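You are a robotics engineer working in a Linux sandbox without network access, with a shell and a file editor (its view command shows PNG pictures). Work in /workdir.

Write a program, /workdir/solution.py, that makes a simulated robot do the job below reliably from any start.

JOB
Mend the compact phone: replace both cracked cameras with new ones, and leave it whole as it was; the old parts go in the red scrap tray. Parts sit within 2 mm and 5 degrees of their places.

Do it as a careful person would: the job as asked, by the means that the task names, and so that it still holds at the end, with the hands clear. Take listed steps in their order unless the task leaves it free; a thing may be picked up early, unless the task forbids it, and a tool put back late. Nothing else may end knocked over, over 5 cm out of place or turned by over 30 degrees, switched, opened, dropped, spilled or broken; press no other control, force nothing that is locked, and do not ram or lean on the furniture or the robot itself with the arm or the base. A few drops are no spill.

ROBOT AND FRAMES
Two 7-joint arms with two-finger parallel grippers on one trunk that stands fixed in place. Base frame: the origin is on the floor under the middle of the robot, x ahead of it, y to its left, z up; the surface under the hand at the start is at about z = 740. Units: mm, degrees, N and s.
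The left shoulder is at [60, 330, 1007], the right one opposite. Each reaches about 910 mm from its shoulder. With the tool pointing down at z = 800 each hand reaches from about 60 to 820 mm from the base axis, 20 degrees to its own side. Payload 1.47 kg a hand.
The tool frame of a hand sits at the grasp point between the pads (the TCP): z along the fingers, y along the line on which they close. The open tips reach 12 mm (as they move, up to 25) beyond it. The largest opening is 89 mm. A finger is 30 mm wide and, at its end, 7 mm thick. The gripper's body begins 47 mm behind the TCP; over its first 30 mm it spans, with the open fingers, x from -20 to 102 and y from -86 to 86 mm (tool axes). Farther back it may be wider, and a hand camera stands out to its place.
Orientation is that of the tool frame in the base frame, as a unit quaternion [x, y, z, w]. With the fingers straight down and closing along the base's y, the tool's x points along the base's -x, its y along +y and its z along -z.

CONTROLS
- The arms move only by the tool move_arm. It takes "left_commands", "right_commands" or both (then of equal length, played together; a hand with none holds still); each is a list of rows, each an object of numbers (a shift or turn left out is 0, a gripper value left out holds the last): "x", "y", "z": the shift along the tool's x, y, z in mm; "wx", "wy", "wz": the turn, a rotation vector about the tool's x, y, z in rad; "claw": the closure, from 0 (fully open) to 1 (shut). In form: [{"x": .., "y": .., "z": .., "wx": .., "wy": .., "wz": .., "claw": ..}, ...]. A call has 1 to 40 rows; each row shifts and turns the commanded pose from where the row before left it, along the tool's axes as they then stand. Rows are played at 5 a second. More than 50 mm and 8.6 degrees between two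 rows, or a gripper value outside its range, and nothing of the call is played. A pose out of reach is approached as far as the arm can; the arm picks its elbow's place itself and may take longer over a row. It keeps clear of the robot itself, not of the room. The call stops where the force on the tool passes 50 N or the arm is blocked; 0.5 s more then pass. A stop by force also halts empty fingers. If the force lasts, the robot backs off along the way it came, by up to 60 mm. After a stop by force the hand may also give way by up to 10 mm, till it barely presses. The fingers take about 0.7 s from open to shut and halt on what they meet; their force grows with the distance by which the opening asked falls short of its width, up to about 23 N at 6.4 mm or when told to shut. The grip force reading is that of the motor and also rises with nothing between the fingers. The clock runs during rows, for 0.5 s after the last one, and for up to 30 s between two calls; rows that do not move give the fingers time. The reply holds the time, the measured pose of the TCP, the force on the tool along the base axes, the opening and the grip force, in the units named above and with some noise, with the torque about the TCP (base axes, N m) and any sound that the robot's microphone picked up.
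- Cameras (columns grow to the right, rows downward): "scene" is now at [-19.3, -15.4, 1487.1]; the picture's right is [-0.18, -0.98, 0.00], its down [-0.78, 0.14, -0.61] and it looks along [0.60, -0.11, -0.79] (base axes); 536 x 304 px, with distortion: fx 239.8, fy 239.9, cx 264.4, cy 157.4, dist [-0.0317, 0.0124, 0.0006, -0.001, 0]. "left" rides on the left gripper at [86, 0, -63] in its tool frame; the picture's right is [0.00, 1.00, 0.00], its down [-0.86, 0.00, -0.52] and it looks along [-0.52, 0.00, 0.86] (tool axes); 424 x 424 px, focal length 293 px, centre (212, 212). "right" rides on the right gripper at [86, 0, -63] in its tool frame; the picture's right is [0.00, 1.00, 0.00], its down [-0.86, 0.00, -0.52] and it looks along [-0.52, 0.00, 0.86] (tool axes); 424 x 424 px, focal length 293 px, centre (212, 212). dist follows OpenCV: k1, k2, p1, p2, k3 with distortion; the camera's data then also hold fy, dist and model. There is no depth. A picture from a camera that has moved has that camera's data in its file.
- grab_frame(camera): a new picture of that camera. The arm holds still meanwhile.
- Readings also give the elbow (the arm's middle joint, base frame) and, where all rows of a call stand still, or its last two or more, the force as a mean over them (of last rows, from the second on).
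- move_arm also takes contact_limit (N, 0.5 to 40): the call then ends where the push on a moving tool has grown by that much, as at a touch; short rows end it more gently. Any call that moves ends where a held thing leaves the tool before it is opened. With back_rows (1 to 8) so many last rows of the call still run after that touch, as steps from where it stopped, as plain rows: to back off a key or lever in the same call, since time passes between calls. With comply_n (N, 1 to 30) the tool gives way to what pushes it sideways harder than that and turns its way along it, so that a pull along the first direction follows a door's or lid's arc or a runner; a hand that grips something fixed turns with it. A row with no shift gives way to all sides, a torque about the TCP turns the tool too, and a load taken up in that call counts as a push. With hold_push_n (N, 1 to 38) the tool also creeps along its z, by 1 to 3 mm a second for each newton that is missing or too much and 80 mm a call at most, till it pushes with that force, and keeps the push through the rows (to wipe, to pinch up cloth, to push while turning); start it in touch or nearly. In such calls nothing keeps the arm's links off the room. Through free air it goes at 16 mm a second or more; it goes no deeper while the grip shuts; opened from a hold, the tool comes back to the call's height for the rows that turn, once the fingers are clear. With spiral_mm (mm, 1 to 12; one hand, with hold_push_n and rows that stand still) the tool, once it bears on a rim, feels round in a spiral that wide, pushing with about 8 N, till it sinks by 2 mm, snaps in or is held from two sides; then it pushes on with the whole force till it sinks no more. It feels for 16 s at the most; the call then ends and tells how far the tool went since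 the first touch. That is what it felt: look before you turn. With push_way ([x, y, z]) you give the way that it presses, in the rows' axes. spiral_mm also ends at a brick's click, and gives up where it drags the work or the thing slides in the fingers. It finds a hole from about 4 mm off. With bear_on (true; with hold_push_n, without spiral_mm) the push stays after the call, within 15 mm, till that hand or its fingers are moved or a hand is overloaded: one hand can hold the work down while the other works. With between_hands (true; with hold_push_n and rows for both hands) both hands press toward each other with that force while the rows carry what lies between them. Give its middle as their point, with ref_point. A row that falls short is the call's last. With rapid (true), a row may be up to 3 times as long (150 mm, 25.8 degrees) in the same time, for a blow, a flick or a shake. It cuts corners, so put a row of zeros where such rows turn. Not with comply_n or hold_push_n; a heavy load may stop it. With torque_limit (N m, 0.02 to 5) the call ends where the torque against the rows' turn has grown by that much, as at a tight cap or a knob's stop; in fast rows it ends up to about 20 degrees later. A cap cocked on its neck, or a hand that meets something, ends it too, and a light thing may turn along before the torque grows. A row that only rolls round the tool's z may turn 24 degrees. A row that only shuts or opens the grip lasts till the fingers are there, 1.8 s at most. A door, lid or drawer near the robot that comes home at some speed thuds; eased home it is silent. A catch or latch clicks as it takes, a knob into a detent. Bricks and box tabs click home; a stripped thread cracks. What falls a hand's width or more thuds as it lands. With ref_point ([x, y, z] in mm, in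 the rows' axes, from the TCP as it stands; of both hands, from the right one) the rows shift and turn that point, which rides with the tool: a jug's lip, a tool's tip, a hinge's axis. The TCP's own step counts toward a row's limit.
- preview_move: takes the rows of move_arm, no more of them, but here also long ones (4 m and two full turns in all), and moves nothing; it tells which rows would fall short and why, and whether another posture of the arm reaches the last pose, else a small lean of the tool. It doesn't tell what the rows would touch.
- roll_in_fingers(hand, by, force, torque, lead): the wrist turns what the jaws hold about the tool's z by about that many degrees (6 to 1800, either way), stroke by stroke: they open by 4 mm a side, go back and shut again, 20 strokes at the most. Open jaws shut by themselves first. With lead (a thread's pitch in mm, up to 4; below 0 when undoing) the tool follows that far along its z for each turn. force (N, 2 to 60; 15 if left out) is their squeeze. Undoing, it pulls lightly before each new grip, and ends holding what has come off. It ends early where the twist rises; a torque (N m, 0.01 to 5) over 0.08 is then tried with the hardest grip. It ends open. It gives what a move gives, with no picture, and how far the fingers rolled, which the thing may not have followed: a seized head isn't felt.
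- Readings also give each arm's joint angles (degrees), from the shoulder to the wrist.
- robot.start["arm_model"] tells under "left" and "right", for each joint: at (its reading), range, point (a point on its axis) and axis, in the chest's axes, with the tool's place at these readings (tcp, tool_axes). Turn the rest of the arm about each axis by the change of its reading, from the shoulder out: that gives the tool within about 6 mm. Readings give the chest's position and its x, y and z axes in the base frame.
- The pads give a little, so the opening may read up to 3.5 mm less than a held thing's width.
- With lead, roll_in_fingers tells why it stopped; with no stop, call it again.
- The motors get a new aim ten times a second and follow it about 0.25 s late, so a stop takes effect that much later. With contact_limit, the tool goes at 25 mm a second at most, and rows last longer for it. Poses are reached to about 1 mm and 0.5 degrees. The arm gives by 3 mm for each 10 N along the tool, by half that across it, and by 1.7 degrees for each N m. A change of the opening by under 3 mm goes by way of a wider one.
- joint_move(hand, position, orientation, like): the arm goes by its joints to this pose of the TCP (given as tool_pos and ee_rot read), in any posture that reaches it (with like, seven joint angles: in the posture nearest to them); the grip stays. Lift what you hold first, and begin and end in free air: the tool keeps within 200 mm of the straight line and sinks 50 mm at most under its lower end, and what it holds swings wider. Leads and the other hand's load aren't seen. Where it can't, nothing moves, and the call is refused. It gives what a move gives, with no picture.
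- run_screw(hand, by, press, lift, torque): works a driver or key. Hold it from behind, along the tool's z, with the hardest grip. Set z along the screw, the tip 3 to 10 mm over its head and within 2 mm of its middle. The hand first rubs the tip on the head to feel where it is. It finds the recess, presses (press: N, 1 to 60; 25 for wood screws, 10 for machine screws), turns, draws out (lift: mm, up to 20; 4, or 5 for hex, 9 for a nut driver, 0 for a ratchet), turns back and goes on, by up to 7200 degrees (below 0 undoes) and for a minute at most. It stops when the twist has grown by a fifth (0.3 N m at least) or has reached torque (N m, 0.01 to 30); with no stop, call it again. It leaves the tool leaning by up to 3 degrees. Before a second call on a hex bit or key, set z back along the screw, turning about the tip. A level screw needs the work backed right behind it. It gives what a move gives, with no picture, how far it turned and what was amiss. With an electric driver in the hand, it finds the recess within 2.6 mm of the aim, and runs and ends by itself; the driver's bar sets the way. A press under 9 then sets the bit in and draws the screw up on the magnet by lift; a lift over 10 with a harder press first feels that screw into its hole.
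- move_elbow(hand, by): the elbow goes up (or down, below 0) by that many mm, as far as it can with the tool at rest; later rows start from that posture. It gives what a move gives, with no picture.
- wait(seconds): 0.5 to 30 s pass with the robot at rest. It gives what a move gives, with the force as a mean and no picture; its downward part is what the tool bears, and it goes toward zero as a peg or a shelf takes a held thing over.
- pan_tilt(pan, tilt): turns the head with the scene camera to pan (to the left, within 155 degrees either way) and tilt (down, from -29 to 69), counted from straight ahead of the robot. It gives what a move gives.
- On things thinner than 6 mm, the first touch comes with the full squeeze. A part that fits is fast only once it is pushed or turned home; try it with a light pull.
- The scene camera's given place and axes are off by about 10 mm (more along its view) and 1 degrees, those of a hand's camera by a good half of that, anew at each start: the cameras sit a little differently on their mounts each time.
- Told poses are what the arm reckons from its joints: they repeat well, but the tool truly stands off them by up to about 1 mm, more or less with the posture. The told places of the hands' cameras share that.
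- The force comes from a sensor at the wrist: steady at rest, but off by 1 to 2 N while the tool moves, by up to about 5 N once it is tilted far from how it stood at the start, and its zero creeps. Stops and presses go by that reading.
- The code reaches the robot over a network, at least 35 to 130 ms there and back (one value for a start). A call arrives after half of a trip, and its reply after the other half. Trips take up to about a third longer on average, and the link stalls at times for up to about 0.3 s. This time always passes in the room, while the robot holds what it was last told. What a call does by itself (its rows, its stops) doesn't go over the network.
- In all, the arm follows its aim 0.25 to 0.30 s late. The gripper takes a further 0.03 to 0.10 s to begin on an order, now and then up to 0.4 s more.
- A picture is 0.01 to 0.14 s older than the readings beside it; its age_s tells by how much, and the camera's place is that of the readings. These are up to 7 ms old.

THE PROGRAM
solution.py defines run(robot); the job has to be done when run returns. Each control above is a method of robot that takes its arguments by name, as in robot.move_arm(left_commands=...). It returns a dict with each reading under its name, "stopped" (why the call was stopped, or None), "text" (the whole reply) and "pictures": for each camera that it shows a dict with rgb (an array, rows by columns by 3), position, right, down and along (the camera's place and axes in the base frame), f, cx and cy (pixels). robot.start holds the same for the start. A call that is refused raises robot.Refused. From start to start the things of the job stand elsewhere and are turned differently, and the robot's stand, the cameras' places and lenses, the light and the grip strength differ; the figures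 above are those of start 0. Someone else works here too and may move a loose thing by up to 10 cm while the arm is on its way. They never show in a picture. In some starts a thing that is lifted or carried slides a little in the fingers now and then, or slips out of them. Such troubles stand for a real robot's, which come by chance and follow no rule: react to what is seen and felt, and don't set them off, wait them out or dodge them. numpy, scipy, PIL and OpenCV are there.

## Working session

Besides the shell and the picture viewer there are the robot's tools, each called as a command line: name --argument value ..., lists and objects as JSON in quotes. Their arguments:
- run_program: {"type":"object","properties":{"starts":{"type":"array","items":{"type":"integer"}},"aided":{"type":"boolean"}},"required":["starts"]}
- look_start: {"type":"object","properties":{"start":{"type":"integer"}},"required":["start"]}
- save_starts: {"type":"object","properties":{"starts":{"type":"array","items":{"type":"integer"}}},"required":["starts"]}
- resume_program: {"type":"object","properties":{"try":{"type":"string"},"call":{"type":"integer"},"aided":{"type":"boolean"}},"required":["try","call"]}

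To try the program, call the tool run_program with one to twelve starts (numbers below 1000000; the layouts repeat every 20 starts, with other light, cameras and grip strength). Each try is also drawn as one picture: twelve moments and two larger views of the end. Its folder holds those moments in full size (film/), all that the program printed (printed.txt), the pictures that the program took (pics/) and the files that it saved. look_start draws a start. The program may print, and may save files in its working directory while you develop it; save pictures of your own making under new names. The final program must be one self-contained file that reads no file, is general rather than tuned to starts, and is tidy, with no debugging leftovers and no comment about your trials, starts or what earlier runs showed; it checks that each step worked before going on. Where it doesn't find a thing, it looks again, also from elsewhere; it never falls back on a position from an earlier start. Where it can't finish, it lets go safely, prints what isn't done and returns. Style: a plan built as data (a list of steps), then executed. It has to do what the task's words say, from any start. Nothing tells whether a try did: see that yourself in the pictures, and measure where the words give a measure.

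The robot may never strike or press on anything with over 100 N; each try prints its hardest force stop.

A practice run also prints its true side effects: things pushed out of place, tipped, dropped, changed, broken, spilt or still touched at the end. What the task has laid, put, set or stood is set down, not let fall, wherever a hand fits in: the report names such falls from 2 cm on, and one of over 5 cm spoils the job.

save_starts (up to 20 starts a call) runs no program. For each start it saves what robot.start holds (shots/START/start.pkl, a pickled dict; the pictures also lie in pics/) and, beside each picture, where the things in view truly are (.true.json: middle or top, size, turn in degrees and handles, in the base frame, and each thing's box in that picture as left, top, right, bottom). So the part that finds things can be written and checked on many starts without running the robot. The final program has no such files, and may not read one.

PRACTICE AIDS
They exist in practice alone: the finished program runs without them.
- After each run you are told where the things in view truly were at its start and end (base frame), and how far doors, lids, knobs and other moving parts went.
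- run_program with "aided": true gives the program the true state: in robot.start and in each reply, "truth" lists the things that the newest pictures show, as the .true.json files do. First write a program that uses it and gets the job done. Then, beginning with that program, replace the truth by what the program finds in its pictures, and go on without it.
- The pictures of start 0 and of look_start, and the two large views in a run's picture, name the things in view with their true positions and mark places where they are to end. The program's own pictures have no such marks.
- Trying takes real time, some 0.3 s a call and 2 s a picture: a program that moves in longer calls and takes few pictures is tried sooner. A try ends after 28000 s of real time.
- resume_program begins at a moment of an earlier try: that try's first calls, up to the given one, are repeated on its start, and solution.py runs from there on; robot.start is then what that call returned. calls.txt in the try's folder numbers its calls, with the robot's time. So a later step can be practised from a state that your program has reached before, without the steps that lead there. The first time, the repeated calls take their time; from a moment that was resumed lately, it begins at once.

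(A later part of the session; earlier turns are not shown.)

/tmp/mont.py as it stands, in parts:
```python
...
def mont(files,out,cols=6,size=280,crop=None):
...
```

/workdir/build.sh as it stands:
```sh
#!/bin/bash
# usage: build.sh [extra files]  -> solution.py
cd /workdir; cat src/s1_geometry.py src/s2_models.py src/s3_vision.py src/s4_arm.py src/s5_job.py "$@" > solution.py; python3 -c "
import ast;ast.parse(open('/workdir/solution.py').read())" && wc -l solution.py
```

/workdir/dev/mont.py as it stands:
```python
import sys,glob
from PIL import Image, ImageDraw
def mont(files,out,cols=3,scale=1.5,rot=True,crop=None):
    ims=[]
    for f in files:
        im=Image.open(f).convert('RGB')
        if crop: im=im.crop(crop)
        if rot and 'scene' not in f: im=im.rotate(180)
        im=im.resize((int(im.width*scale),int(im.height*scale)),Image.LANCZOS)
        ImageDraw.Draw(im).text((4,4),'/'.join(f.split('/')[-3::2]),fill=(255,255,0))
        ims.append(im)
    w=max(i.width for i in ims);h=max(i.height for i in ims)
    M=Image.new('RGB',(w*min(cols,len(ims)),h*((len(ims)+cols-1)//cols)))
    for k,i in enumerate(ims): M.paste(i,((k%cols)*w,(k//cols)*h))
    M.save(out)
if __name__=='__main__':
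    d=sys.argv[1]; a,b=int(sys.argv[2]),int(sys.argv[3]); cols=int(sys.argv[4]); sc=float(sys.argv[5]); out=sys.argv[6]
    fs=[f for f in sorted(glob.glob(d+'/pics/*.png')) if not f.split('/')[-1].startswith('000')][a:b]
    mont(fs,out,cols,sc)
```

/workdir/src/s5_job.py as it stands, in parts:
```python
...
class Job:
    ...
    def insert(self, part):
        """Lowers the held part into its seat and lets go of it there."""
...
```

```bash
cd /workdir; cat src/s1_geometry.py src/s2_models.py; cat dev/ends.py
```

```text
"""Mend the compact phone: take off its covers, swap both cameras, close it again.

Everything is found in the pictures of the hand cameras: a drawing of each thing is
matched for a first guess, then its edges are fitted for the exact pose. Poses are
4 x 4 matrices in mm; angles are in degrees.
"""
import re
from contextlib import suppress
from dataclasses import dataclass
from functools import lru_cache
from itertools import product

import cv2
import numpy as np
from numpy.linalg import inv, norm
from scipy import fft
from scipy.spatial.transform import Rotation


# ---------------------------------------------------------------- poses

def rotation(vector):
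    return Rotation.from_rotvec(np.radians(vector)).as_matrix()


def rotation_vector(turn):
    return np.degrees(Rotation.from_matrix(turn[:3, :3]).as_rotvec())


def frame(place=(0, 0, 0), yaw=0.0, turn=None):
    pose = np.eye(4)
    pose[:3, :3] = rotation([0, 0, yaw]) if turn is None else turn
    pose[:3, 3] = place
    return pose


def nudged(pose, change):
    """The pose shifted and turned about its own origin, along the outer axes."""
    return frame(pose[:3, 3] + change[:3], turn=rotation(change[3:6]) @ pose[:3, :3])


def apply(pose, points):
    return np.asarray(points, float) @ pose[:3, :3].T + pose[:3, 3]


def heading(vector):
    return np.degrees(np.arctan2(vector[1], vector[0]))


def wrapped(angle):
    return (angle + 180) % 360 - 180


def tilt(pose):
    return np.degrees(np.arccos(np.clip(pose[2, 2], -1, 1)))


def grid(*axes):
    return np.array(list(product(*axes)), float)


def span(reach, step):
    return np.arange(-int(reach / step), int(reach / step) + 1) * step


# ---------------------------------------------------------------- shapes

def rect(x0, x1, y0, y1, radius=0.0):
    corners = np.array([(x1, y1), (x0, y1), (x0, y0), (x1, y0)], float)
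    if not radius:
        return corners
    arc = np.linspace(0, np.pi / 2, 5 if radius > 3 else 2)
    return np.vstack([corner - radius * np.sign(corner - corners.mean(0))
                      + radius * np.c_[np.cos(arc + k * np.pi / 2), np.sin(arc + k * np.pi / 2)]
                      for k, corner in enumerate(corners)])


def disc(x, y, radius, corners=12):
    angle = (np.arange(corners) + 0.5) * 2 * np.pi / corners
    return [x, y] + radius * np.c_[np.cos(angle), np.sin(angle)]


class Solid:
    """An upright prism, or a flat mark where both heights are equal.

    against: the colour expected next to its edges, if that is known.
    edges: which are fitted: 'outline', 'all' (creases too), 'top' or None.
    shiny: its steep faces mirror the ground.
    """

    def __init__(self, outline, low, high, colour, against=None, edges='outline', shiny=False):
        outline = np.asarray(outline, float)
        self.colour, self.edges, self.shiny, self.flat = np.array(colour, float), edges, shiny, low == high
        self.contrast = np.zeros(3)
        if against is not None:
            self.contrast = (self.colour - against) / norm(self.colour - against)
        self.low, self.high = (np.c_[outline, np.full(len(outline), z)] for z in (low, high))
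        side = np.roll(outline, -1, 0) - outline
        self.walls = np.c_[side[:, 1], -side[:, 0], 0 * side[:, 0]] / norm(side, axis=1)[:, None]
        self.normals = np.vstack([self.walls, [0, 0, 1], [0, 0, -1]])
        self.offsets = np.r_[(self.walls * self.low).sum(1), high, -low]

    def faces(self, eye):
        """Corners and normal of each face that is turned to the eye."""
        count = len(self.low)
        for i in np.flatnonzero(self.normals @ eye > self.offsets):
            j = (i + 1) % count
            if i == count or (i > count and not self.flat):
                yield (self.high if i == count else self.low), self.normals[i]
            elif not self.flat:
                yield np.array([self.low[i], self.low[j], self.high[j], self.high[i]]), self.normals[i]

    def shade(self, normal, ray, ground):
        """The colour of a face with that normal, seen along the ray; both in the base frame."""
        if self.shiny and ray[2] - 2 * (ray @ normal) * normal[2] < 0:
            return self.colour * ground / 190
        return self.colour * (1 if normal[2] > 0.6 else 0.75)

    def hides(self, points, eye):
        outside = points @ self.normals.T - self.offsets + 0.05
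        leaving = (eye - points) @ self.normals.T
        cross = -outside / np.where(np.abs(leaving) < 1e-9, 1e-9, leaving)
        enters = np.where(leaving < 0, cross, 0).max(1)
        return np.maximum(enters, 0.002) < np.where(leaving >= 0, cross, 1).min(1)


class Model:
    """Solids, and points along their edges. Those of a `merged` one show only a common outline."""

    def __init__(self, solids, step=2.3, merged=False):
        self.solids, self.merged = solids, merged
        self.corners = np.vstack([np.vstack([solid.low, solid.high]) for solid in solids])
        self.middle, radius = self.corners.mean(0), norm(self.corners[:, :2], axis=1).max()
        self.small, self.scale = radius < 20, min(1.5, 45 / radius)
        self.half = radius + 4 / self.scale
        up, rows = np.array([0.0, 0, 1]), []
        for k, solid in enumerate(solids):
            for i, wall in enumerate(solid.walls if solid.edges else []):
                j = (i + 1) % len(solid.low)
                lines = [(solid.high[i], solid.high[j], up, wall, solid.flat or solid.edges == 'all')]
                if not solid.flat and solid.edges != 'top':
                    lines += [(solid.low[i], solid.low[j], -up, wall, False),
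                              (solid.low[j], solid.high[j], wall, solid.walls[j], False)]
                for a, b, first, second, crease in lines:
                    length = norm(b - a)
                    count = max(int(length / step + 0.4), int(length > 1))
                    out = wall if solid.flat else first + second
                    rows += [np.r_[a + (n + 0.5) / count * (b - a), (b - a) / length, out,
                                   first, second, solid.contrast, crease, k] for n in range(count)]
        rows = np.array(rows)
        self.points, self.along, self.out, self.first, self.second, self.contrast = np.hsplit(rows[:, :18], 6)
        self.crease, self.owner = rows[:, 18] > 0, rows[:, 19]

    def seen(self, eye):
        """Indices of the edge points that can be seen from the eye."""
        first, second = (((eye - self.points) * face).sum(1) > 0 for face in (self.first, self.second))
        seen = np.where(self.crease, first, first != second) | (self.crease & second & (self.out[:, 2] != 0))
        tested = eye + 2 * (self.points + 0.1 * self.out - eye) if self.merged else self.points
        for k, solid in enumerate(self.solids):
            if not solid.flat:
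                seen &= (self.owner == k) | ~solid.hides(tested, eye)
        return np.flatnonzero(seen)


# ---------------------------------------------------------------- the things
# Each has its origin at its foot. In the phone, -y is the end with the cameras.

MAT, TEAL, RED, BLUE = (75, 120, 100), (50, 130, 145), (150, 48, 42), (40, 70, 140)
WHITE, SILVER, GREY, SLATE, BLACK = (215, 215, 200), (160, 160, 158), (115, 115, 115), (68, 68, 72), (32, 32, 32)
GOLD, ORANGE, LENS = (170, 135, 60), (135, 88, 45), (60, 62, 90)
TABLE = 740.3  # until it is measured
BOARD_TOP, POST_TOP, TRAY_FLOOR = 3.2, 10.7, 3.7
FULLY_OPEN = 89.0


def mark(outline, height, colour, against=None, edges='outline'):
    return Solid(outline, height, height, colour, against, edges)


def back_cover(foot):
    top = foot + 7.7
    return ([Solid(rect(-30, 30, -68, 68, 9), foot, top, TEAL, edges='top'),
             mark(disc(0, -52.15, 2.2), top, WHITE, TEAL)]
            + [mark(disc(x, -52.1, 7.22, 16), top + 1.5, SILVER, TEAL) for x in (-13, 13)]
            + [mark(disc(x, -52.1, 4.9), top + 1.5, SLATE, edges=None) for x in (-13, 13)]
            + [mark(rect(-9, 9, y - 0.42, y + 0.42), top, BLACK, TEAL) for y in (53.7, 55.7, 57.7)])


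def camera_module(body, lens, against):
    return Model([Solid(rect(-6.5, 6.5, -6.5, 6.5), 0, 4.2, body, edges='all', shiny=True),
                  Solid(disc(0, 0, 4.35), 4.2, 8.15, BLACK, against),
                  mark(disc(0, 0, 3.0), 8.15, lens, edges=None),
                  Solid(rect(-3.05, 3.05, 6.3, 10.8), 1.9, 2.15, ORANGE, (89, 89, 89)),
                  Solid(rect(-4.5, 4.5, 10.6, 16.05), 0.9, 2.35, BLACK)], step=2.0)


BACK_COVER = Model(back_cover(0), step=2.7)
ANTENNA_COVER = Model([
    Solid(rect(-22, 22, -19, 19), 0, 2.8, BLACK, edges=None),
    Solid(rect(-23, 23, -20.3, 19.7), 2.8, 4.3, BLACK, edges=None),
    mark(rect(-1.22, 1.22, -18.95, -4.5), 4.3, GOLD, BLACK),
    mark(rect(-19.3, -0.78, -2.85, 15.65), 4.3, SILVER, BLACK),
    mark([(3.8, 15.65), (3.8, 13.22), (16.88, 13.22), (16.88, -2.85), (19.31, -2.85), (19.31, 15.65)],
         4.3, GOLD, BLACK)])
FRESH_CAMERA = camera_module(SILVER, LENS, SILVER)
CRACKED_CAMERA = camera_module((55, 55, 58), GREY, None)
JIG = ([Solid(rect(-39, 39, -100, 100, 4), 0, 8, SLATE, edges=None)]
       + [Solid(rect(-21, 21, y - 8, y + 8), 8, 22, BLUE, edges=None) for y in (-76, 76)])
SHUT_PHONE = Model(JIG + back_cover(26.0), step=2.7)
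BATTERY = Model([mark(rect(-23.15, 23.15, -31.2, 31.25, 1.2), 4.1, GREY, BLACK),
                 mark(rect(-16.03, 16.03, -25.4, 25.6, 1.2), 4.1, WHITE, GREY),
                 mark(rect(-12.8, -5.3, -21.1, -8.9), 4.1, GREY, WHITE),
                 mark(rect(-16, -10, -36.4, -31.3), 2.2, ORANGE, BLACK),
                 mark(rect(-17.5, -8.5, -42, -36.4), 0, BLACK, edges=None)])
LANDMARK = Model(BATTERY.solids[:2])
BOARD = Model([Solid(rect(-55, 55, -40, 40, 9), 0, BOARD_TOP, SILVER, MAT)]
              + [Solid(rect(x - 5, x + 5, -5, 5), BOARD_TOP, POST_TOP, SILVER, edges=None) for x in (-25, 25)], step=5)
TRAY = Model([Solid(rect(-65, 65, -60, 60, 10), 0, 20, RED, MAT)], step=5)


def finger_reach(gap):
    """How far the fingertips stand out beyond the TCP."""
    return np.interp(gap, [0, 13, 20, 35, 50, 60, 70, 80, 89], [24.3, 24.7, 24.6, 24.0, 22.3, 20.5, 18.2, 15.1, 11.7])


@lru_cache(maxsize=None)
def fingers(gap):
    """Pads, their backs and the links behind them, in the tool frame."""
    end = finger_reach(gap)
    blocks = [(-14.3, 13.4, 0, 2, 30, 1.2, 'outline'), (-14, 15.85, 2, 7, 30, 2.0, 'outline'),
              (-12, 8.7, 7, 13.4, 30, 11.9, 'outline'), (-20, 20, -1, 18, 45, 27, None),
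              (-20, 20, -1, 70, 65, 42, None)]
    return Model([Solid(rect(x0, x1, *sorted(side * (gap / 2 + y) for y in (y0, y1))),
                        end - top, end - bottom, BLACK, GREY, edges)
                  for side in (-1, 1) for x0, x1, y0, y1, top, bottom, edges in blocks], merged=True)


# four key pictures of each unaided try in a batch
import sys,glob,json,os,cv2,numpy as np
runs=sorted(glob.glob('/workdir/runs/%s_*'%sys.argv[1]))
cols=[]
for r in runs:
    F=sorted(f for f in glob.glob(r+'/pics/*.png') if 'scene' not in f)
    z=[json.load(open(f[:-4]+'.json'))['position'][2] for f in F]
    high=[i for i in range(len(F)) if z[i]>1000]
    shut=max(i for i in range(len(F)) if (lambda im:((im[...,0]>im[...,2]+35)&(im[...,0]>im[...,1]-5)).mean()>0.05)(cv2.imread(F[i])[:,140:290].astype(int)))
    ims=[]
    for i,crop in ((high[-2]-2,(130,290,132,292)),(high[-1]-2,(130,290,132,292)),(shut,(10,310,62,362)),(len(F)-1,(62,362,62,362))):
        im=cv2.imread(F[i])[crop[0]:crop[1],crop[2]:crop[3]]
        im=cv2.resize(im,(250,250),interpolation=cv2.INTER_CUBIC)
        cv2.putText(im,r.split('start')[-1]+' '+os.path.basename(F[i])[:5],(4,16),0,0.55,(0,255,255),2); ims.append(im)
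    cols.append(np.hstack(ims))
while len(cols)%2: cols.append(cols[0]*0)
h=len(cols)//2
cv2.imwrite('/tmp/m.png',np.hstack([np.vstack(cols[:h]),np.vstack(cols[h:])]))
```

```bash
cd /workdir; ./build.sh; awk 'length>120' solution.py; grep -n "print\|open(\|truth\|pickle" solution.py; python3 -m pyflakes solution.py 2>&1 | head; cp solution.py bak/final_055.py; cp -r src bak/src7
```

```text
1370 solution.py
1342:            print(f'{words}: {trouble}')
1346:            print(f'{words}: other parts were heard to come loose')
1370:    print('Not done: ' + '; '.join(step[0] for step in undone) if undone else 'The phone is mended.')
python3.13: No module named pyflakes
```

run_program --starts '[400,401,402,403,404,405,406,407,408,409]'

```text
start 400: the program ran to its end; ended at 322 s after 262 calls; force stops 0; side effects: none; picture: runs/055_start400/film.png
truly, at the start (base frame, mm): fresh camera middle [528.0, -294.0, 755.0], turned -99.0 degrees; fresh camera middle [577.0, -302.0, 755.0], turned -99.0 degrees; back cover middle [580.0, -50.0, 771.0], turned -90.0 degrees; mend scrap top [630.0, 185.0, 744.0], turned -90.0 degrees; spares board middle [552.0, -303.0, 745.0], turned -99.0 degrees; red scrap tray middle [630.0, 185.0, 750.0], turned -90.0 degrees; screen window middle [570.0, 428.0, 752.0], turned -90.0 degrees; front cover middle [488.0, 460.0, 749.0], turned -90.0 degrees
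truly, at the end (base frame, mm): back cover middle [580.0, -50.0, 771.0], turned -90.0 degrees; mend scrap top [630.0, 185.0, 744.0], turned -90.0 degrees; front cover middle [488.0, 460.0, 749.0], turned -90.0 degrees; screen window middle [570.0, 428.0, 752.0], turned -90.0 degrees; number keypad middle [570.0, 496.0, 754.0], turned -90.0 degrees; fascia parts board middle [560.0, 460.0, 745.0], turned -90.0 degrees; spares board middle [552.0, -303.0, 745.0], turned -99.0 degrees; back shell middle [475.0, 665.0, 745.0], turned -90.0 degrees; call keypad middle [645.0, 418.0, 754.0], turned -90.0 degrees; small screen middle [645.0, 488.0, 753.0], turned -90.0 degrees
The phone is mended.

start 401: the program ran to its end; ended at 390 s after 292 calls; force stops 0; side effects: none; picture: runs/055_start401/film.png
truly, at the start (base frame, mm): fresh camera middle [618.0, -360.0, 755.0], turned -57.0 degrees; fresh camera middle [660.0, -333.0, 755.0], turned -57.0 degrees; back cover middle [630.0, -100.0, 771.0], turned -90.0 degrees; mend scrap top [680.0, 135.0, 744.0], turned -90.0 degrees; spares board middle [641.0, -350.0, 745.0], turned -57.0 degrees
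truly, at the end (base frame, mm): fresh camera middle [617.0, -147.0, 771.0], turned -90.0 degrees; back cover middle [630.0, -100.0, 771.0], turned -90.0 degrees; mend scrap top [680.0, 135.0, 744.0], turned -90.0 degrees; front cover middle [538.0, 410.0, 749.0], turned -90.0 degrees; back shell middle [525.0, 615.0, 745.0], turned -90.0 degrees; number keypad middle [620.0, 446.0, 754.0], turned -90.0 degrees; screen window middle [620.0, 378.0, 752.0], turned -90.0 degrees; fascia parts board middle [610.0, 410.0, 745.0], turned -90.0 degrees; spares board middle [641.0, -350.0, 745.0], turned -57.0 degrees
fit the antenna cover: the fingers missed the antenna cover
The phone is mended.

start 402: the program ran to its end; ended at 318 s after 255 calls; force stops 0; side effects: none; picture: runs/055_start402/film.png
truly, at the start (base frame, mm): fresh camera middle [522.0, -247.0, 755.0], turned -80.0 degrees; fresh camera middle [572.0, -238.0, 755.0], turned -80.0 degrees; back cover middle [680.0, -50.0, 771.0], turned -90.0 degrees; mend scrap top [730.0, 185.0, 744.0], turned -90.0 degrees; spares board middle [548.0, -247.0, 745.0], turned -80.0 degrees; red scrap tray middle [730.0, 185.0, 750.0], turned -90.0 degrees
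truly, at the end (base frame, mm): back cover middle [680.0, -50.0, 771.0], turned -90.0 degrees; mend scrap top [730.0, 185.0, 744.0], turned -90.0 degrees; front cover middle [588.0, 460.0, 749.0], turned -90.0 degrees; spares board middle [548.0, -247.0, 745.0], turned -80.0 degrees
The phone is mended.

start 403: the program ran to its end; ended at 342 s after 271 calls; force stops 0; side effects: none; picture: runs/055_start403/film.png
truly, at the start (base frame, mm): fresh camera middle [527.0, -85.0, 755.0], turned -84.0 degrees; fresh camera middle [577.0, -80.0, 755.0], turned -84.0 degrees; back cover middle [680.0, 50.0, 771.0], turned -90.0 degrees; mend scrap top [730.0, 285.0, 744.0], turned -90.0 degrees; spares board middle [553.0, -87.0, 745.0], turned -84.0 degrees; red scrap tray middle [730.0, 285.0, 750.0], turned -90.0 degrees
truly, at the end (base frame, mm): antenna cover middle [680.0, 9.0, 770.0], turned -90.0 degrees; back cover middle [680.0, 50.0, 771.0], turned -90.0 degrees; cracked camera middle [701.0, 314.0, 748.0], turned -90.0 degrees; cracked camera middle [700.0, 279.0, 748.0], turned -90.0 degrees; mend scrap top [730.0, 285.0, 744.0], turned -90.0 degrees; front cover middle [588.0, 560.0, 749.0], turned -90.0 degrees
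The phone is mended.

start 404: the program ran to its end; ended at 339 s after 262 calls; force stops 0; side effects: none; picture: runs/055_start404/film.png
truly, at the start (base frame, mm): fresh camera middle [599.0, -277.0, 755.0], turned -124.0 degrees; fresh camera middle [640.0, -305.0, 755.0], turned -124.0 degrees; back cover middle [630.0, -50.0, 771.0], turned -90.0 degrees; cracked camera middle [617.0, -97.0, 771.0], turned -90.0 degrees; cracked camera middle [643.0, -97.0, 771.0], turned -90.0 degrees; mend scrap top [680.0, 185.0, 744.0], turned -90.0 degrees; red scrap tray middle [680.0, 185.0, 750.0], turned -90.0 degrees; spares board middle [617.0, -295.0, 745.0], turned -124.0 degrees; screen window middle [620.0, 428.0, 752.0], turned -90.0 degrees
truly, at the end (base frame, mm): back cover middle [630.0, -50.0, 771.0], turned -90.0 degrees; cracked camera middle [653.0, 164.0, 748.0], turned -138.0 degrees; cracked camera middle [655.0, 199.0, 748.0], turned -137.0 degrees; mend scrap top [680.0, 185.0, 744.0], turned -90.0 degrees; front cover middle [538.0, 460.0, 749.0], turned -90.0 degrees; screen window middle [620.0, 428.0, 752.0], turned -90.0 degrees; number keypad middle [620.0, 496.0, 754.0], turned -90.0 degrees; fascia parts board middle [610.0, 460.0, 745.0], turned -90.0 degrees; back shell middle [525.0, 665.0, 745.0], turned -90.0 degrees; spares board middle [617.0, -295.0, 745.0], turned -124.0 degrees
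The phone is mended.

start 405: the program ran to its end; ended at 315 s after 251 calls; force stops 0; side effects: none; picture: runs/055_start405/film.png
truly, at the start (base frame, mm): fresh camera middle [528.0, -224.0, 755.0], turned -100.0 degrees; fresh camera middle [577.0, -233.0, 755.0], turned -100.0 degrees; back cover middle [680.0, -50.0, 771.0], turned -90.0 degrees; cracked camera middle [667.0, -97.0, 771.0], turned -90.0 degrees; cracked camera middle [693.0, -97.0, 771.0], turned -90.0 degrees; mend scrap top [730.0, 185.0, 744.0], turned -90.0 degrees; spares board middle [552.0, -233.0, 745.0], turned -100.0 degrees; red scrap tray middle [730.0, 185.0, 750.0], turned -90.0 degrees; front cover middle [588.0, 460.0, 749.0], turned -90.0 degrees; screen window middle [670.0, 428.0, 752.0], turned -90.0 degrees
truly, at the end (base frame, mm): back cover middle [680.0, -50.0, 771.0], turned -90.0 degrees; mend scrap top [730.0, 185.0, 744.0], turned -90.0 degrees; front cover middle [588.0, 460.0, 749.0], turned -90.0 degrees; spares board middle [552.0, -233.0, 745.0], turned -100.0 degrees
The phone is mended.

start 406: the program ran to its end; ended at 333 s after 264 calls; force stops 0; side effects: none; picture: runs/055_start406/film.png
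truly, at the start (base frame, mm): fresh camera middle [519.0, -143.0, 755.0], turned -80.0 degrees; fresh camera middle [568.0, -135.0, 755.0], turned -80.0 degrees; back cover middle [680.0, -50.0, 771.0], turned -90.0 degrees; mend scrap top [730.0, 185.0, 744.0], turned -90.0 degrees; spares board middle [544.0, -144.0, 745.0], turned -80.0 degrees; red scrap tray middle [730.0, 185.0, 750.0], turned -90.0 degrees; front cover middle [588.0, 460.0, 749.0], turned -90.0 degrees; screen window middle [670.0, 428.0, 752.0], turned -90.0 degrees
truly, at the end (base frame, mm): back cover middle [680.0, -50.0, 771.0], turned -90.0 degrees; mend scrap top [730.0, 185.0, 744.0], turned -90.0 degrees; front cover middle [588.0, 460.0, 749.0], turned -90.0 degrees
The phone is mended.

start 407: the program ran to its end; ended at 384 s after 311 calls; force stops 0; side effects: none; picture: runs/055_start407/film.png
truly, at the start (base frame, mm): fresh camera middle [633.0, -324.0, 755.0], turned -111.0 degrees; fresh camera middle [679.0, -343.0, 755.0], turned -111.0 degrees; back cover middle [680.0, -150.0, 771.0], turned -90.0 degrees; mend scrap top [730.0, 85.0, 744.0], turned -90.0 degrees; spares board middle [654.0, -338.0, 745.0], turned -111.0 degrees; red scrap tray middle [730.0, 85.0, 750.0], turned -90.0 degrees
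truly, at the end (base frame, mm): back cover middle [680.0, -150.0, 771.0], turned -90.0 degrees; mend scrap top [730.0, 85.0, 744.0], turned -90.0 degrees; front cover middle [588.0, 360.0, 749.0], turned -90.0 degrees; back shell middle [575.0, 565.0, 745.0], turned -90.0 degrees
fit the antenna cover: the fingers missed the antenna cover
fit the back cover: the back cover has not snapped in
The phone is mended.

start 408: the program ran to its end; ended at 330 s after 264 calls; force stops 0; side effects: none; picture: runs/055_start408/film.png
truly, at the start (base frame, mm): fresh camera middle [656.0, -227.0, 755.0], turned -119.0 degrees; fresh camera middle [699.0, -251.0, 755.0], turned -119.0 degrees; back cover middle [680.0, -50.0, 771.0], turned -90.0 degrees; mend scrap top [730.0, 185.0, 744.0], turned -90.0 degrees; red scrap tray middle [730.0, 185.0, 750.0], turned -90.0 degrees; spares board middle [675.0, -243.0, 745.0], turned -119.0 degrees
truly, at the end (base frame, mm): back cover middle [680.0, -50.0, 771.0], turned -90.0 degrees; mend scrap top [730.0, 185.0, 744.0], turned -90.0 degrees; front cover middle [588.0, 460.0, 749.0], turned -90.0 degrees
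The phone is mended.

start 409: the program ran to its end; ended at 305 s after 242 calls; force stops 0; side effects: none; picture: runs/055_start409/film.png
truly, at the start (base frame, mm): fresh camera middle [518.0, -273.0, 755.0], turned -59.0 degrees; fresh camera middle [561.0, -248.0, 755.0], turned -59.0 degrees; back cover middle [680.0, -50.0, 771.0], turned -90.0 degrees; mend scrap top [730.0, 185.0, 744.0], turned -90.0 degrees; spares board middle [541.0, -265.0, 745.0], turned -59.0 degrees; red scrap tray middle [730.0, 185.0, 750.0], turned -90.0 degrees; front cover middle [588.0, 460.0, 749.0], turned -90.0 degrees; screen window middle [670.0, 428.0, 752.0], turned -90.0 degrees
truly, at the end (base frame, mm): back cover middle [680.0, -50.0, 771.0], turned -90.0 degrees; mend scrap top [730.0, 185.0, 744.0], turned -90.0 degrees; front cover middle [588.0, 460.0, 749.0], turned -90.0 degrees; spares board middle [541.0, -265.0, 745.0], turned -59.0 degrees
The phone is mended.
```

```bash
cd /workdir; python3 dev/ends.py 055; cat runs/055_start401/printed.txt; cat runs/055_start407/printed.txt
```

```text
fit the antenna cover: the fingers missed the antenna cover
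The phone is mended.
fit the antenna cover: the fingers missed the antenna cover
fit the back cover: the back cover has not snapped in
The phone is mended.
```

View /tmp/m.png

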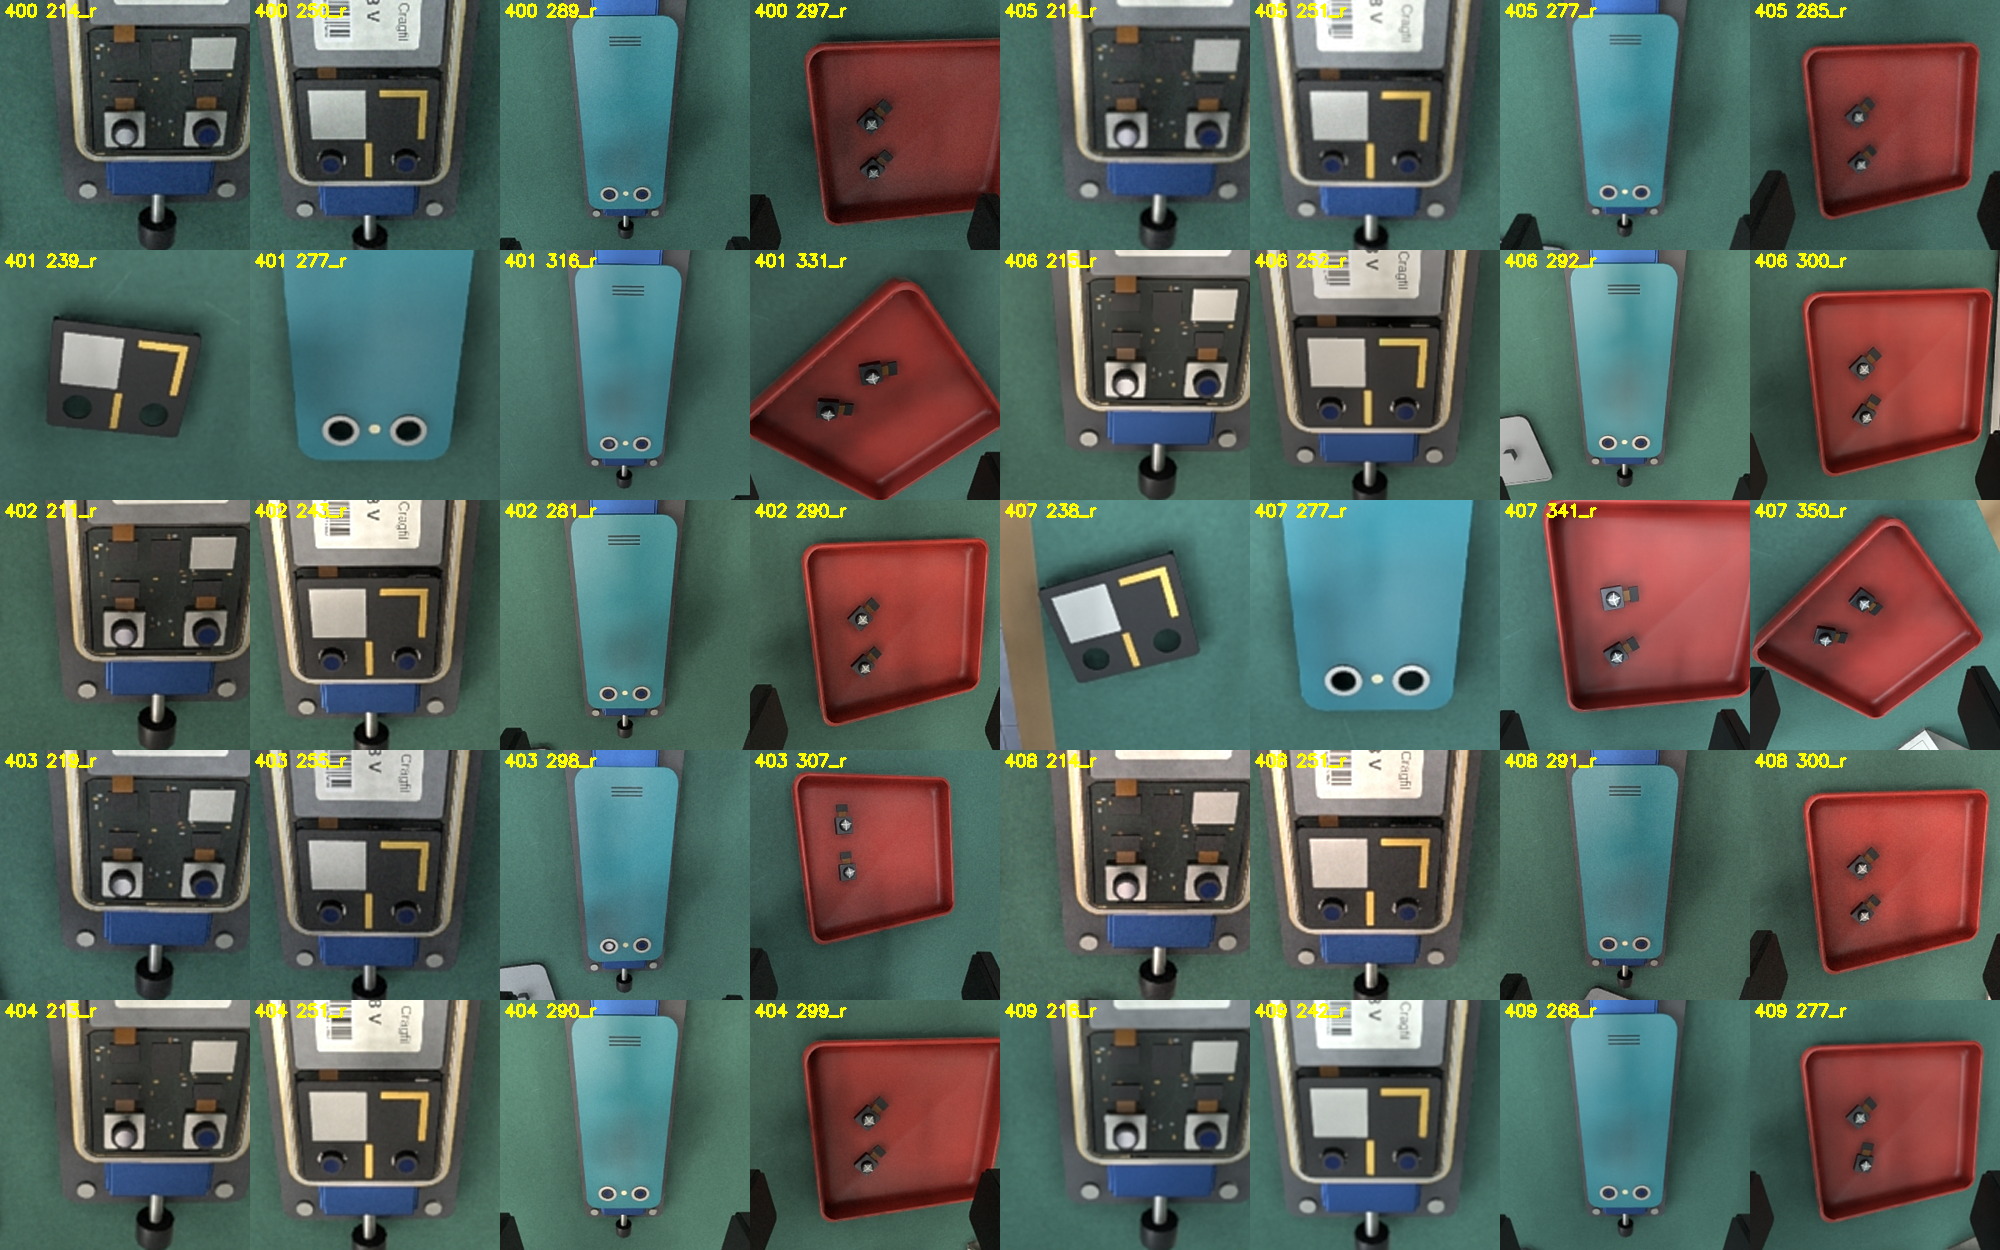

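```bash
cd /workdir; cat /tmp/mont.py; ls runs/055_start401/pics/*.png | xargs -n1 basename | tr '\n' ' '; echo; ls runs/055_start407/pics/*.png | xargs -n1 basename | tr '\n' ' '; echo; sed -n 165,230p runs/055_start401/calls.txt | cut -c1-170
```

```text
import sys,glob,cv2,numpy as np,os
def mont(files,out,cols=6,size=280,crop=None):
    ims=[]
    for f in files:
        im=cv2.imread(f)
        if crop: im=im[crop[0]:crop[1],crop[2]:crop[3]]
        im=cv2.resize(im,(size,size),interpolation=cv2.INTER_CUBIC if crop else cv2.INTER_AREA)
        cv2.putText(im,f.split('/')[-3][-3:]+' '+os.path.basename(f)[:5],(4,16),0,0.55,(0,255,255),2)
        ims.append(im)
    while len(ims)%cols: ims.append(ims[0]*0)
    cv2.imwrite(out,np.vstack([np.hstack(ims[i:i+cols]) for i in range(0,len(ims),cols)]))
if __name__=='__main__':
    run,a,b=sys.argv[1],int(sys.argv[2]),int(sys.argv[3])
    F=[f for f in sorted(glob.glob('/workdir/runs/%s/pics/*.png'%run)) if a<=int(os.path.basename(f)[:3])<=b and 'scene' not in f]
    mont(F,'/tmp/m.png')
000_left.png 000_right.png 000_scene.png 005_right.png 008_right.png 010_right.png 012_right.png 015_right.png 017_right.png 020_right.png 022_right.png 025_right.png 027_right.png 030_right.png 032_right.png 035_right.png 037_right.png 041_right.png 057_right.png 059_right.png 062_right.png 065_right.png 081_right.png 084_right.png 086_right.png 089_right.png 091_right.png 095_right.png 104_right.png 113_right.png 115_right.png 117_right.png 120_right.png 123_right.png 132_right.png 140_right.png 143_right.png 145_right.png 148_right.png 160_right.png 167_right.png 177_right.png 179_right.png 182_right.png 185_right.png 196_right.png 204_right.png 213_right.png 215_right.png 218_right.png 221_right.png 230_right.png 232_right.png 234_right.png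 236_right.png 239_right.png 241_right.png 243_right.png 246_right.png 257_right.png 265_right.png 275_right.png 277_right.png 279_right.png 282_right.png 285_right.png 296_right.png 303_right.png 316_right.png 318_right.png 320_right.png 322_right.png 324_right.png 326_right.png 328_right.png 331_right.png 
000_left.png 000_right.png 000_scene.png 005_right.png 008_right.png 010_right.png 012_right.png 015_right.png 017_right.png 020_right.png 022_right.png 025_right.png 027_right.png 030_right.png 032_right.png 035_right.png 037_right.png 040_right.png 057_right.png 059_right.png 061_right.png 065_right.png 081_right.png 083_right.png 086_right.png 088_right.png 091_right.png 094_right.png 104_right.png 112_right.png 114_right.png 117_right.png 119_right.png 122_right.png 132_right.png 140_right.png 142_right.png 144_right.png 148_right.png 159_right.png 167_right.png 178_right.png 180_right.png 182_right.png 185_right.png 196_right.png 204_right.png 212_right.png 215_right.png 217_right.png 220_right.png 229_right.png 231_right.png 233_right.png 235_right.png 238_right.png 240_right.png 242_right.png 245_right.png 256_right.png 264_right.png 275_right.png 277_right.png 279_right.png 282_right.png 285_right.png 296_right.png 303_right.png 318_right.png 320_right.png 322_right.png 335_right.png 337_right.png 339_right.png 341_right.png 343_right.png 345_right.png 348_right.png 350_right.png 
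165 226.9 s move_arm
166 227.1 s grab_frame
167 228.0 s move_arm
168 228.8 s move_arm
169 231.2 s move_arm
170 232.4 s move_arm
171 233.5 s move_arm
172 234.9 s move_arm
173 235.1 s grab_frame
174 236.6 s move_arm
175 237.6 s move_arm
176 238.5 s move_arm
177 239.3 s move_arm
178 240.2 s move_arm
179 241.0 s move_arm
180 242.7 s move_arm
181 244.1 s move_arm
182 244.3 s grab_frame
183 245.9 s move_arm
184 246.1 s grab_frame
185 248.5 s move_arm
186 248.6 s grab_frame
187 250.6 s move_arm
188 251.5 s joint_move
189 251.6 s grab_frame
190 252.5 s move_arm
191 255.8 s move_arm
192 257.3 s move_arm
193 258.7 s move_arm
194 260.0 s move_arm
195 261.4 s move_arm
196 262.7 s move_arm
197 262.8 s grab_frame
198 265.3 s move_arm
199 265.4 s grab_frame
200 269.1 s move_arm
201 269.2 s grab_frame
202 270.7 s move_arm
203 270.8 s grab_frame
204 278.4 s move_arm
205 278.5 s grab_frame
206 281.0 s move_arm
207 281.1 s grab_frame
208 284.3 s move_arm
209 284.4 s grab_frame
210 286.6 s move_arm
211 287.4 s joint_move
212 287.6 s grab_frame
213 288.5 s move_arm
214 291.7 s move_arm
215 293.2 s move_arm
216 294.6 s move_arm
217 296.1 s move_arm
218 297.5 s move_arm
219 299.8 s move_arm
220 300.6 s joint_move
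221 302.1 s move_arm
222 302.2 s grab_frame
223 303.1 s move_arm
224 304.0 s move_arm
225 306.1 s move_arm
226 307.4 s move_arm
227 308.5 s move_arm
228 309.9 s move_arm
229 310.0 s grab_frame
230 311.5 s move_arm
```

```bash
cd /workdir; python3 - <<'E'
import sys; sys.path.insert(0,'/tmp')
from mont import mont
a=['runs/055_start401/pics/%03d_right.png'%i for i in (213,215,218,221,230,236,239,246,265,275,316,331)]
b=['runs/055_start407/pics/%03d_right.png'%i for i in (212,215,217,220,229,235,238,245,264,275,303,318,320,322,335,337,341,350)]
mont(['/workdir/'+f for f in a+b],'/tmp/m.png',cols=6,size=320)
E
```

```text
(no output)
```

View /tmp/m.png

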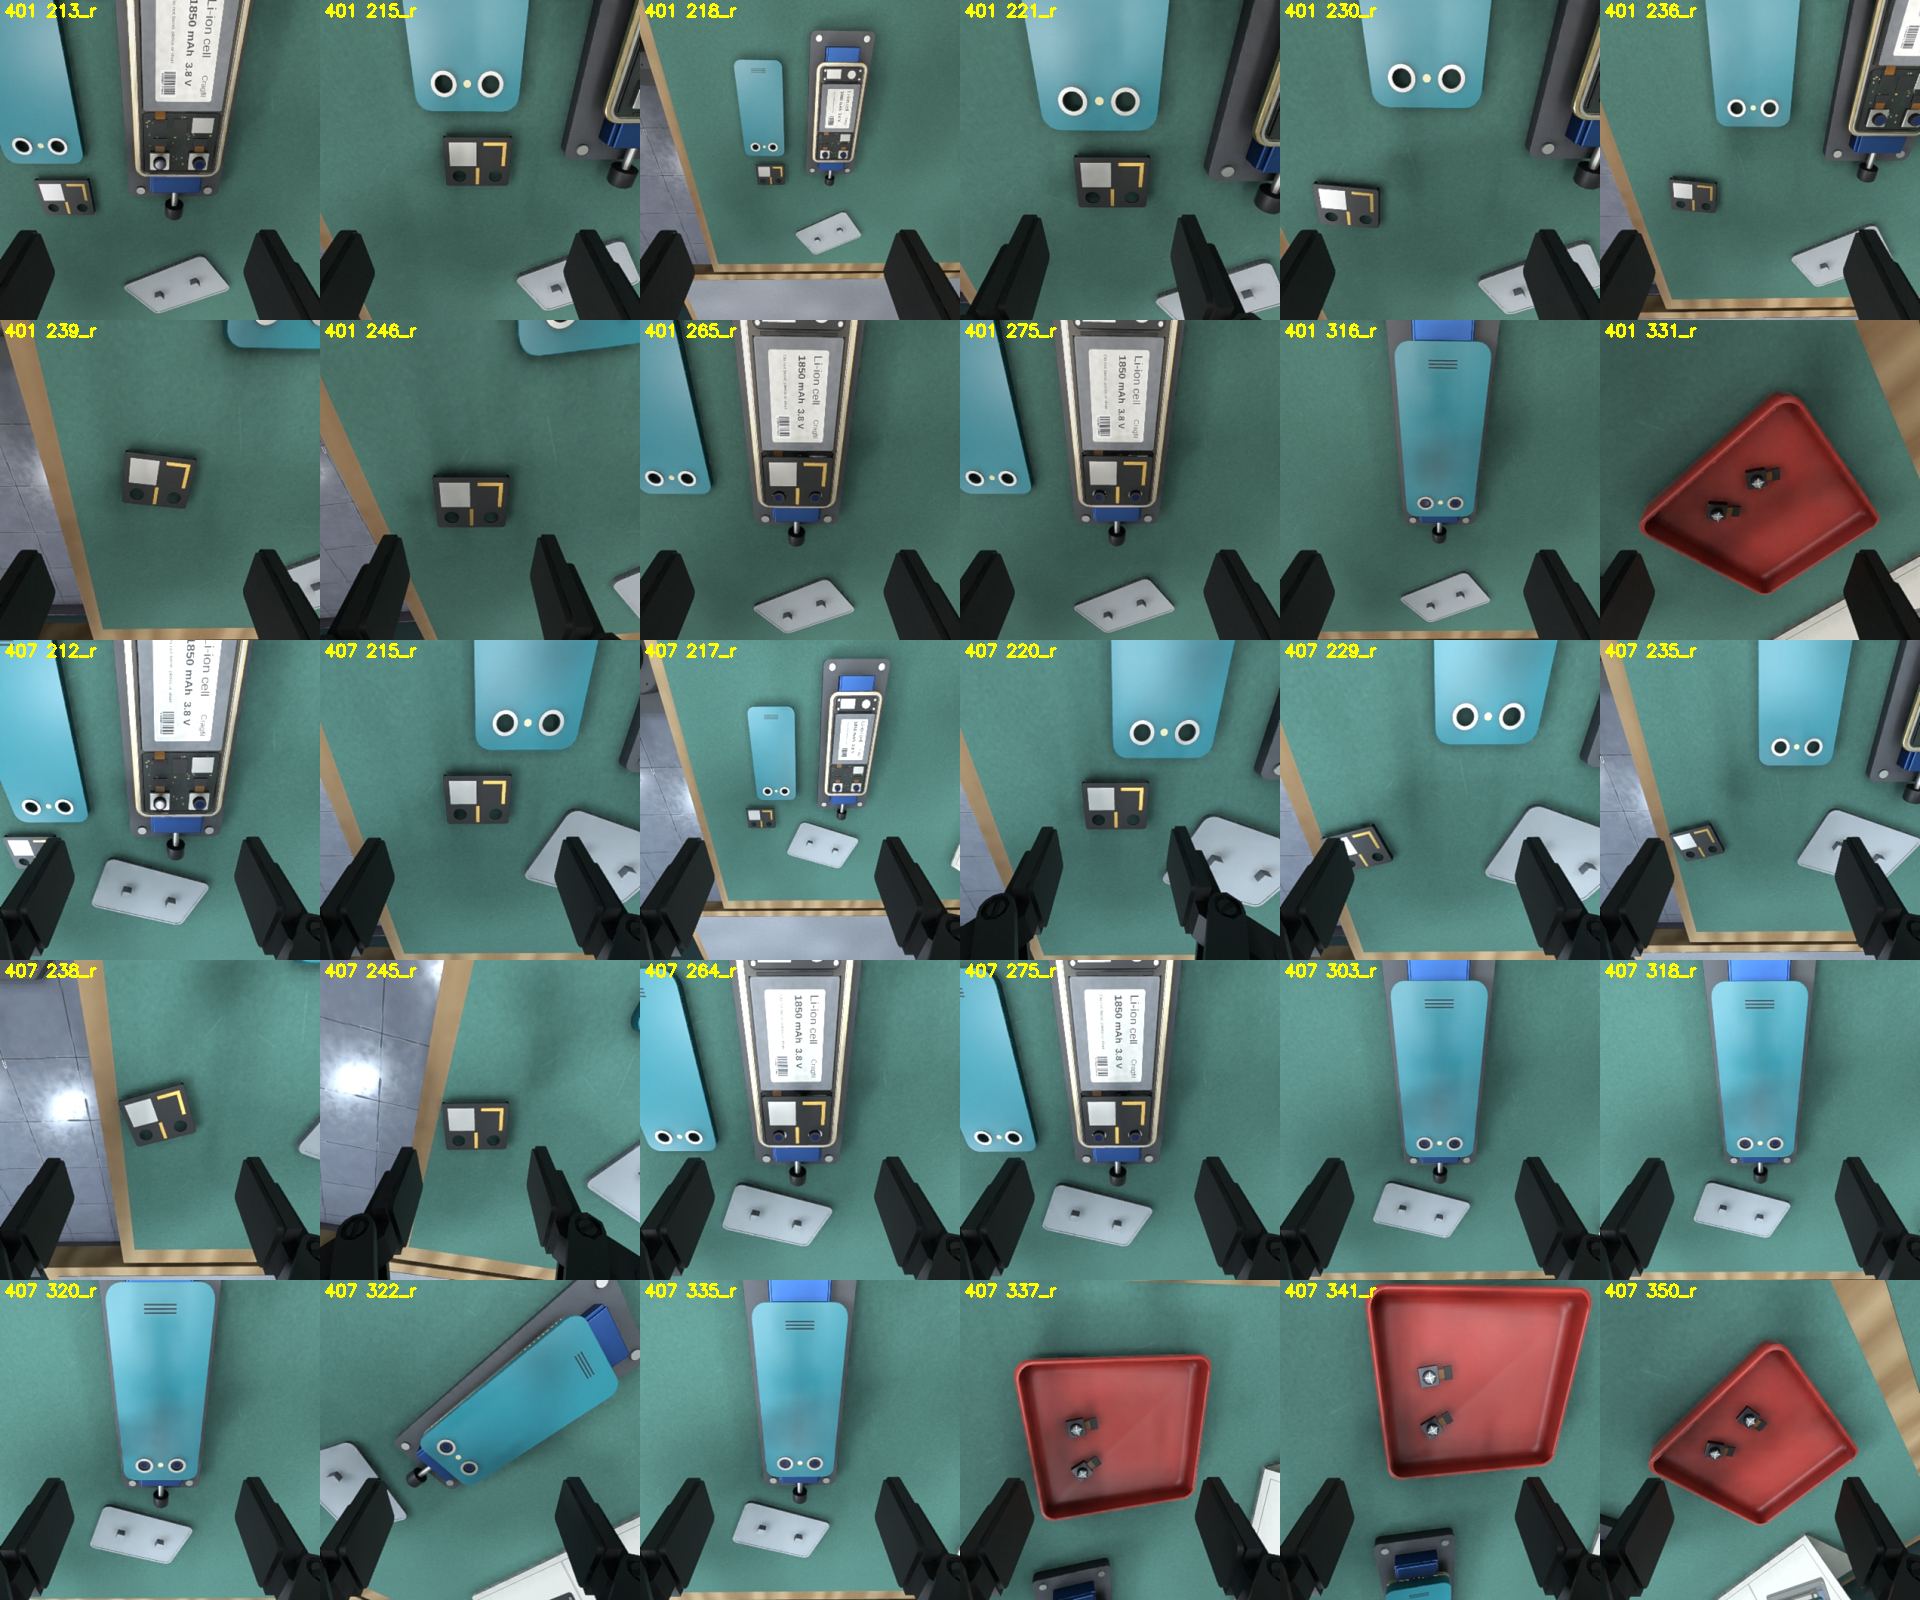

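```bash
cd /workdir; cat dev/chk.py; grep -n "push_free\|DROP\|PRINT" runs/053_start363/trace.txt | head -30; ls runs | tail -30 | tr '\n' ' '
```

```text
# last true pose of each part in a batch (hook logs)
import sys,glob,pickle,numpy as np
for d in sorted(glob.glob('/workdir/runs/%s_*'%sys.argv[1])):
    L=pickle.load(open(d+'/log.pkl','rb'))
    P=[o for o in L[0]['truth'] if o['name']=='back cover'] or [o for e in L[:4] for o in e['truth'] if o['name']=='back cover']
    P=np.array(P[0]['centre'])
    last={}
    for e in L:
        for n in {o['name'] for o in e['truth']}:
            os=[o for o in e['truth'] if o['name']==n]
            if 'camera' in n and len(os)<2: continue
            last[n]=os
    s=d.split('/')[-1]
    for n in ('grey battery','fresh camera','antenna cover','back cover','cracked camera'):
        s+=' | '+n[:4]+' '+' '.join('(%d %d %d y%d t%d)'%(*(np.array(o['centre'])-[P[0],P[1],0]),o['yaw']+90,o['tilt']) if n!='cracked camera' else '(%d %d %d)'%tuple(np.array(o['centre'])-[P[0]+50,P[1]+235,0]) for o in last.get(n,[]))
    print(s)
34:   46   push_free -> 
42:   66   PRINT DROP back cover (-66, -1, 34) T(614.3 23.3 822.2 y89.6 t179.9)
43:   66 PRINT take off the back cover: the back cover slipped out of the fingers
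167:  345   push_free -> 
173:  369 PRINT fit the back cover: the fingers missed the back cover
179:  374   push_free -> 
185:  399 PRINT fit the back cover: the fingers missed the back cover
197:  431   push_free -> 
203:  451 PRINT fit the back cover: the fingers missed the back cover
210:  456   push_free -> 
216:  479 PRINT fit the back cover: the fingers missed the back cover
229:  510   push_free -> 
235:  530 PRINT fit the back cover: the back cover slipped out of the fingers
245:  537   push_free -> 
256:  565   push_free -> 
282:  629 PRINT The phone is mended.
052_start360 052_start361 052_start363 052_start364 052_start365 052_start368 052_start370 052_start372 052_start374 052_start379 053_start361 053_start362 053_start363 053_start367 053_start370 053_start373 054_start367 054_start373 054_start378 054_start383 055_start400 055_start401 055_start402 055_start403 055_start404 055_start405 055_start406 055_start407 055_start408 055_start409 
```

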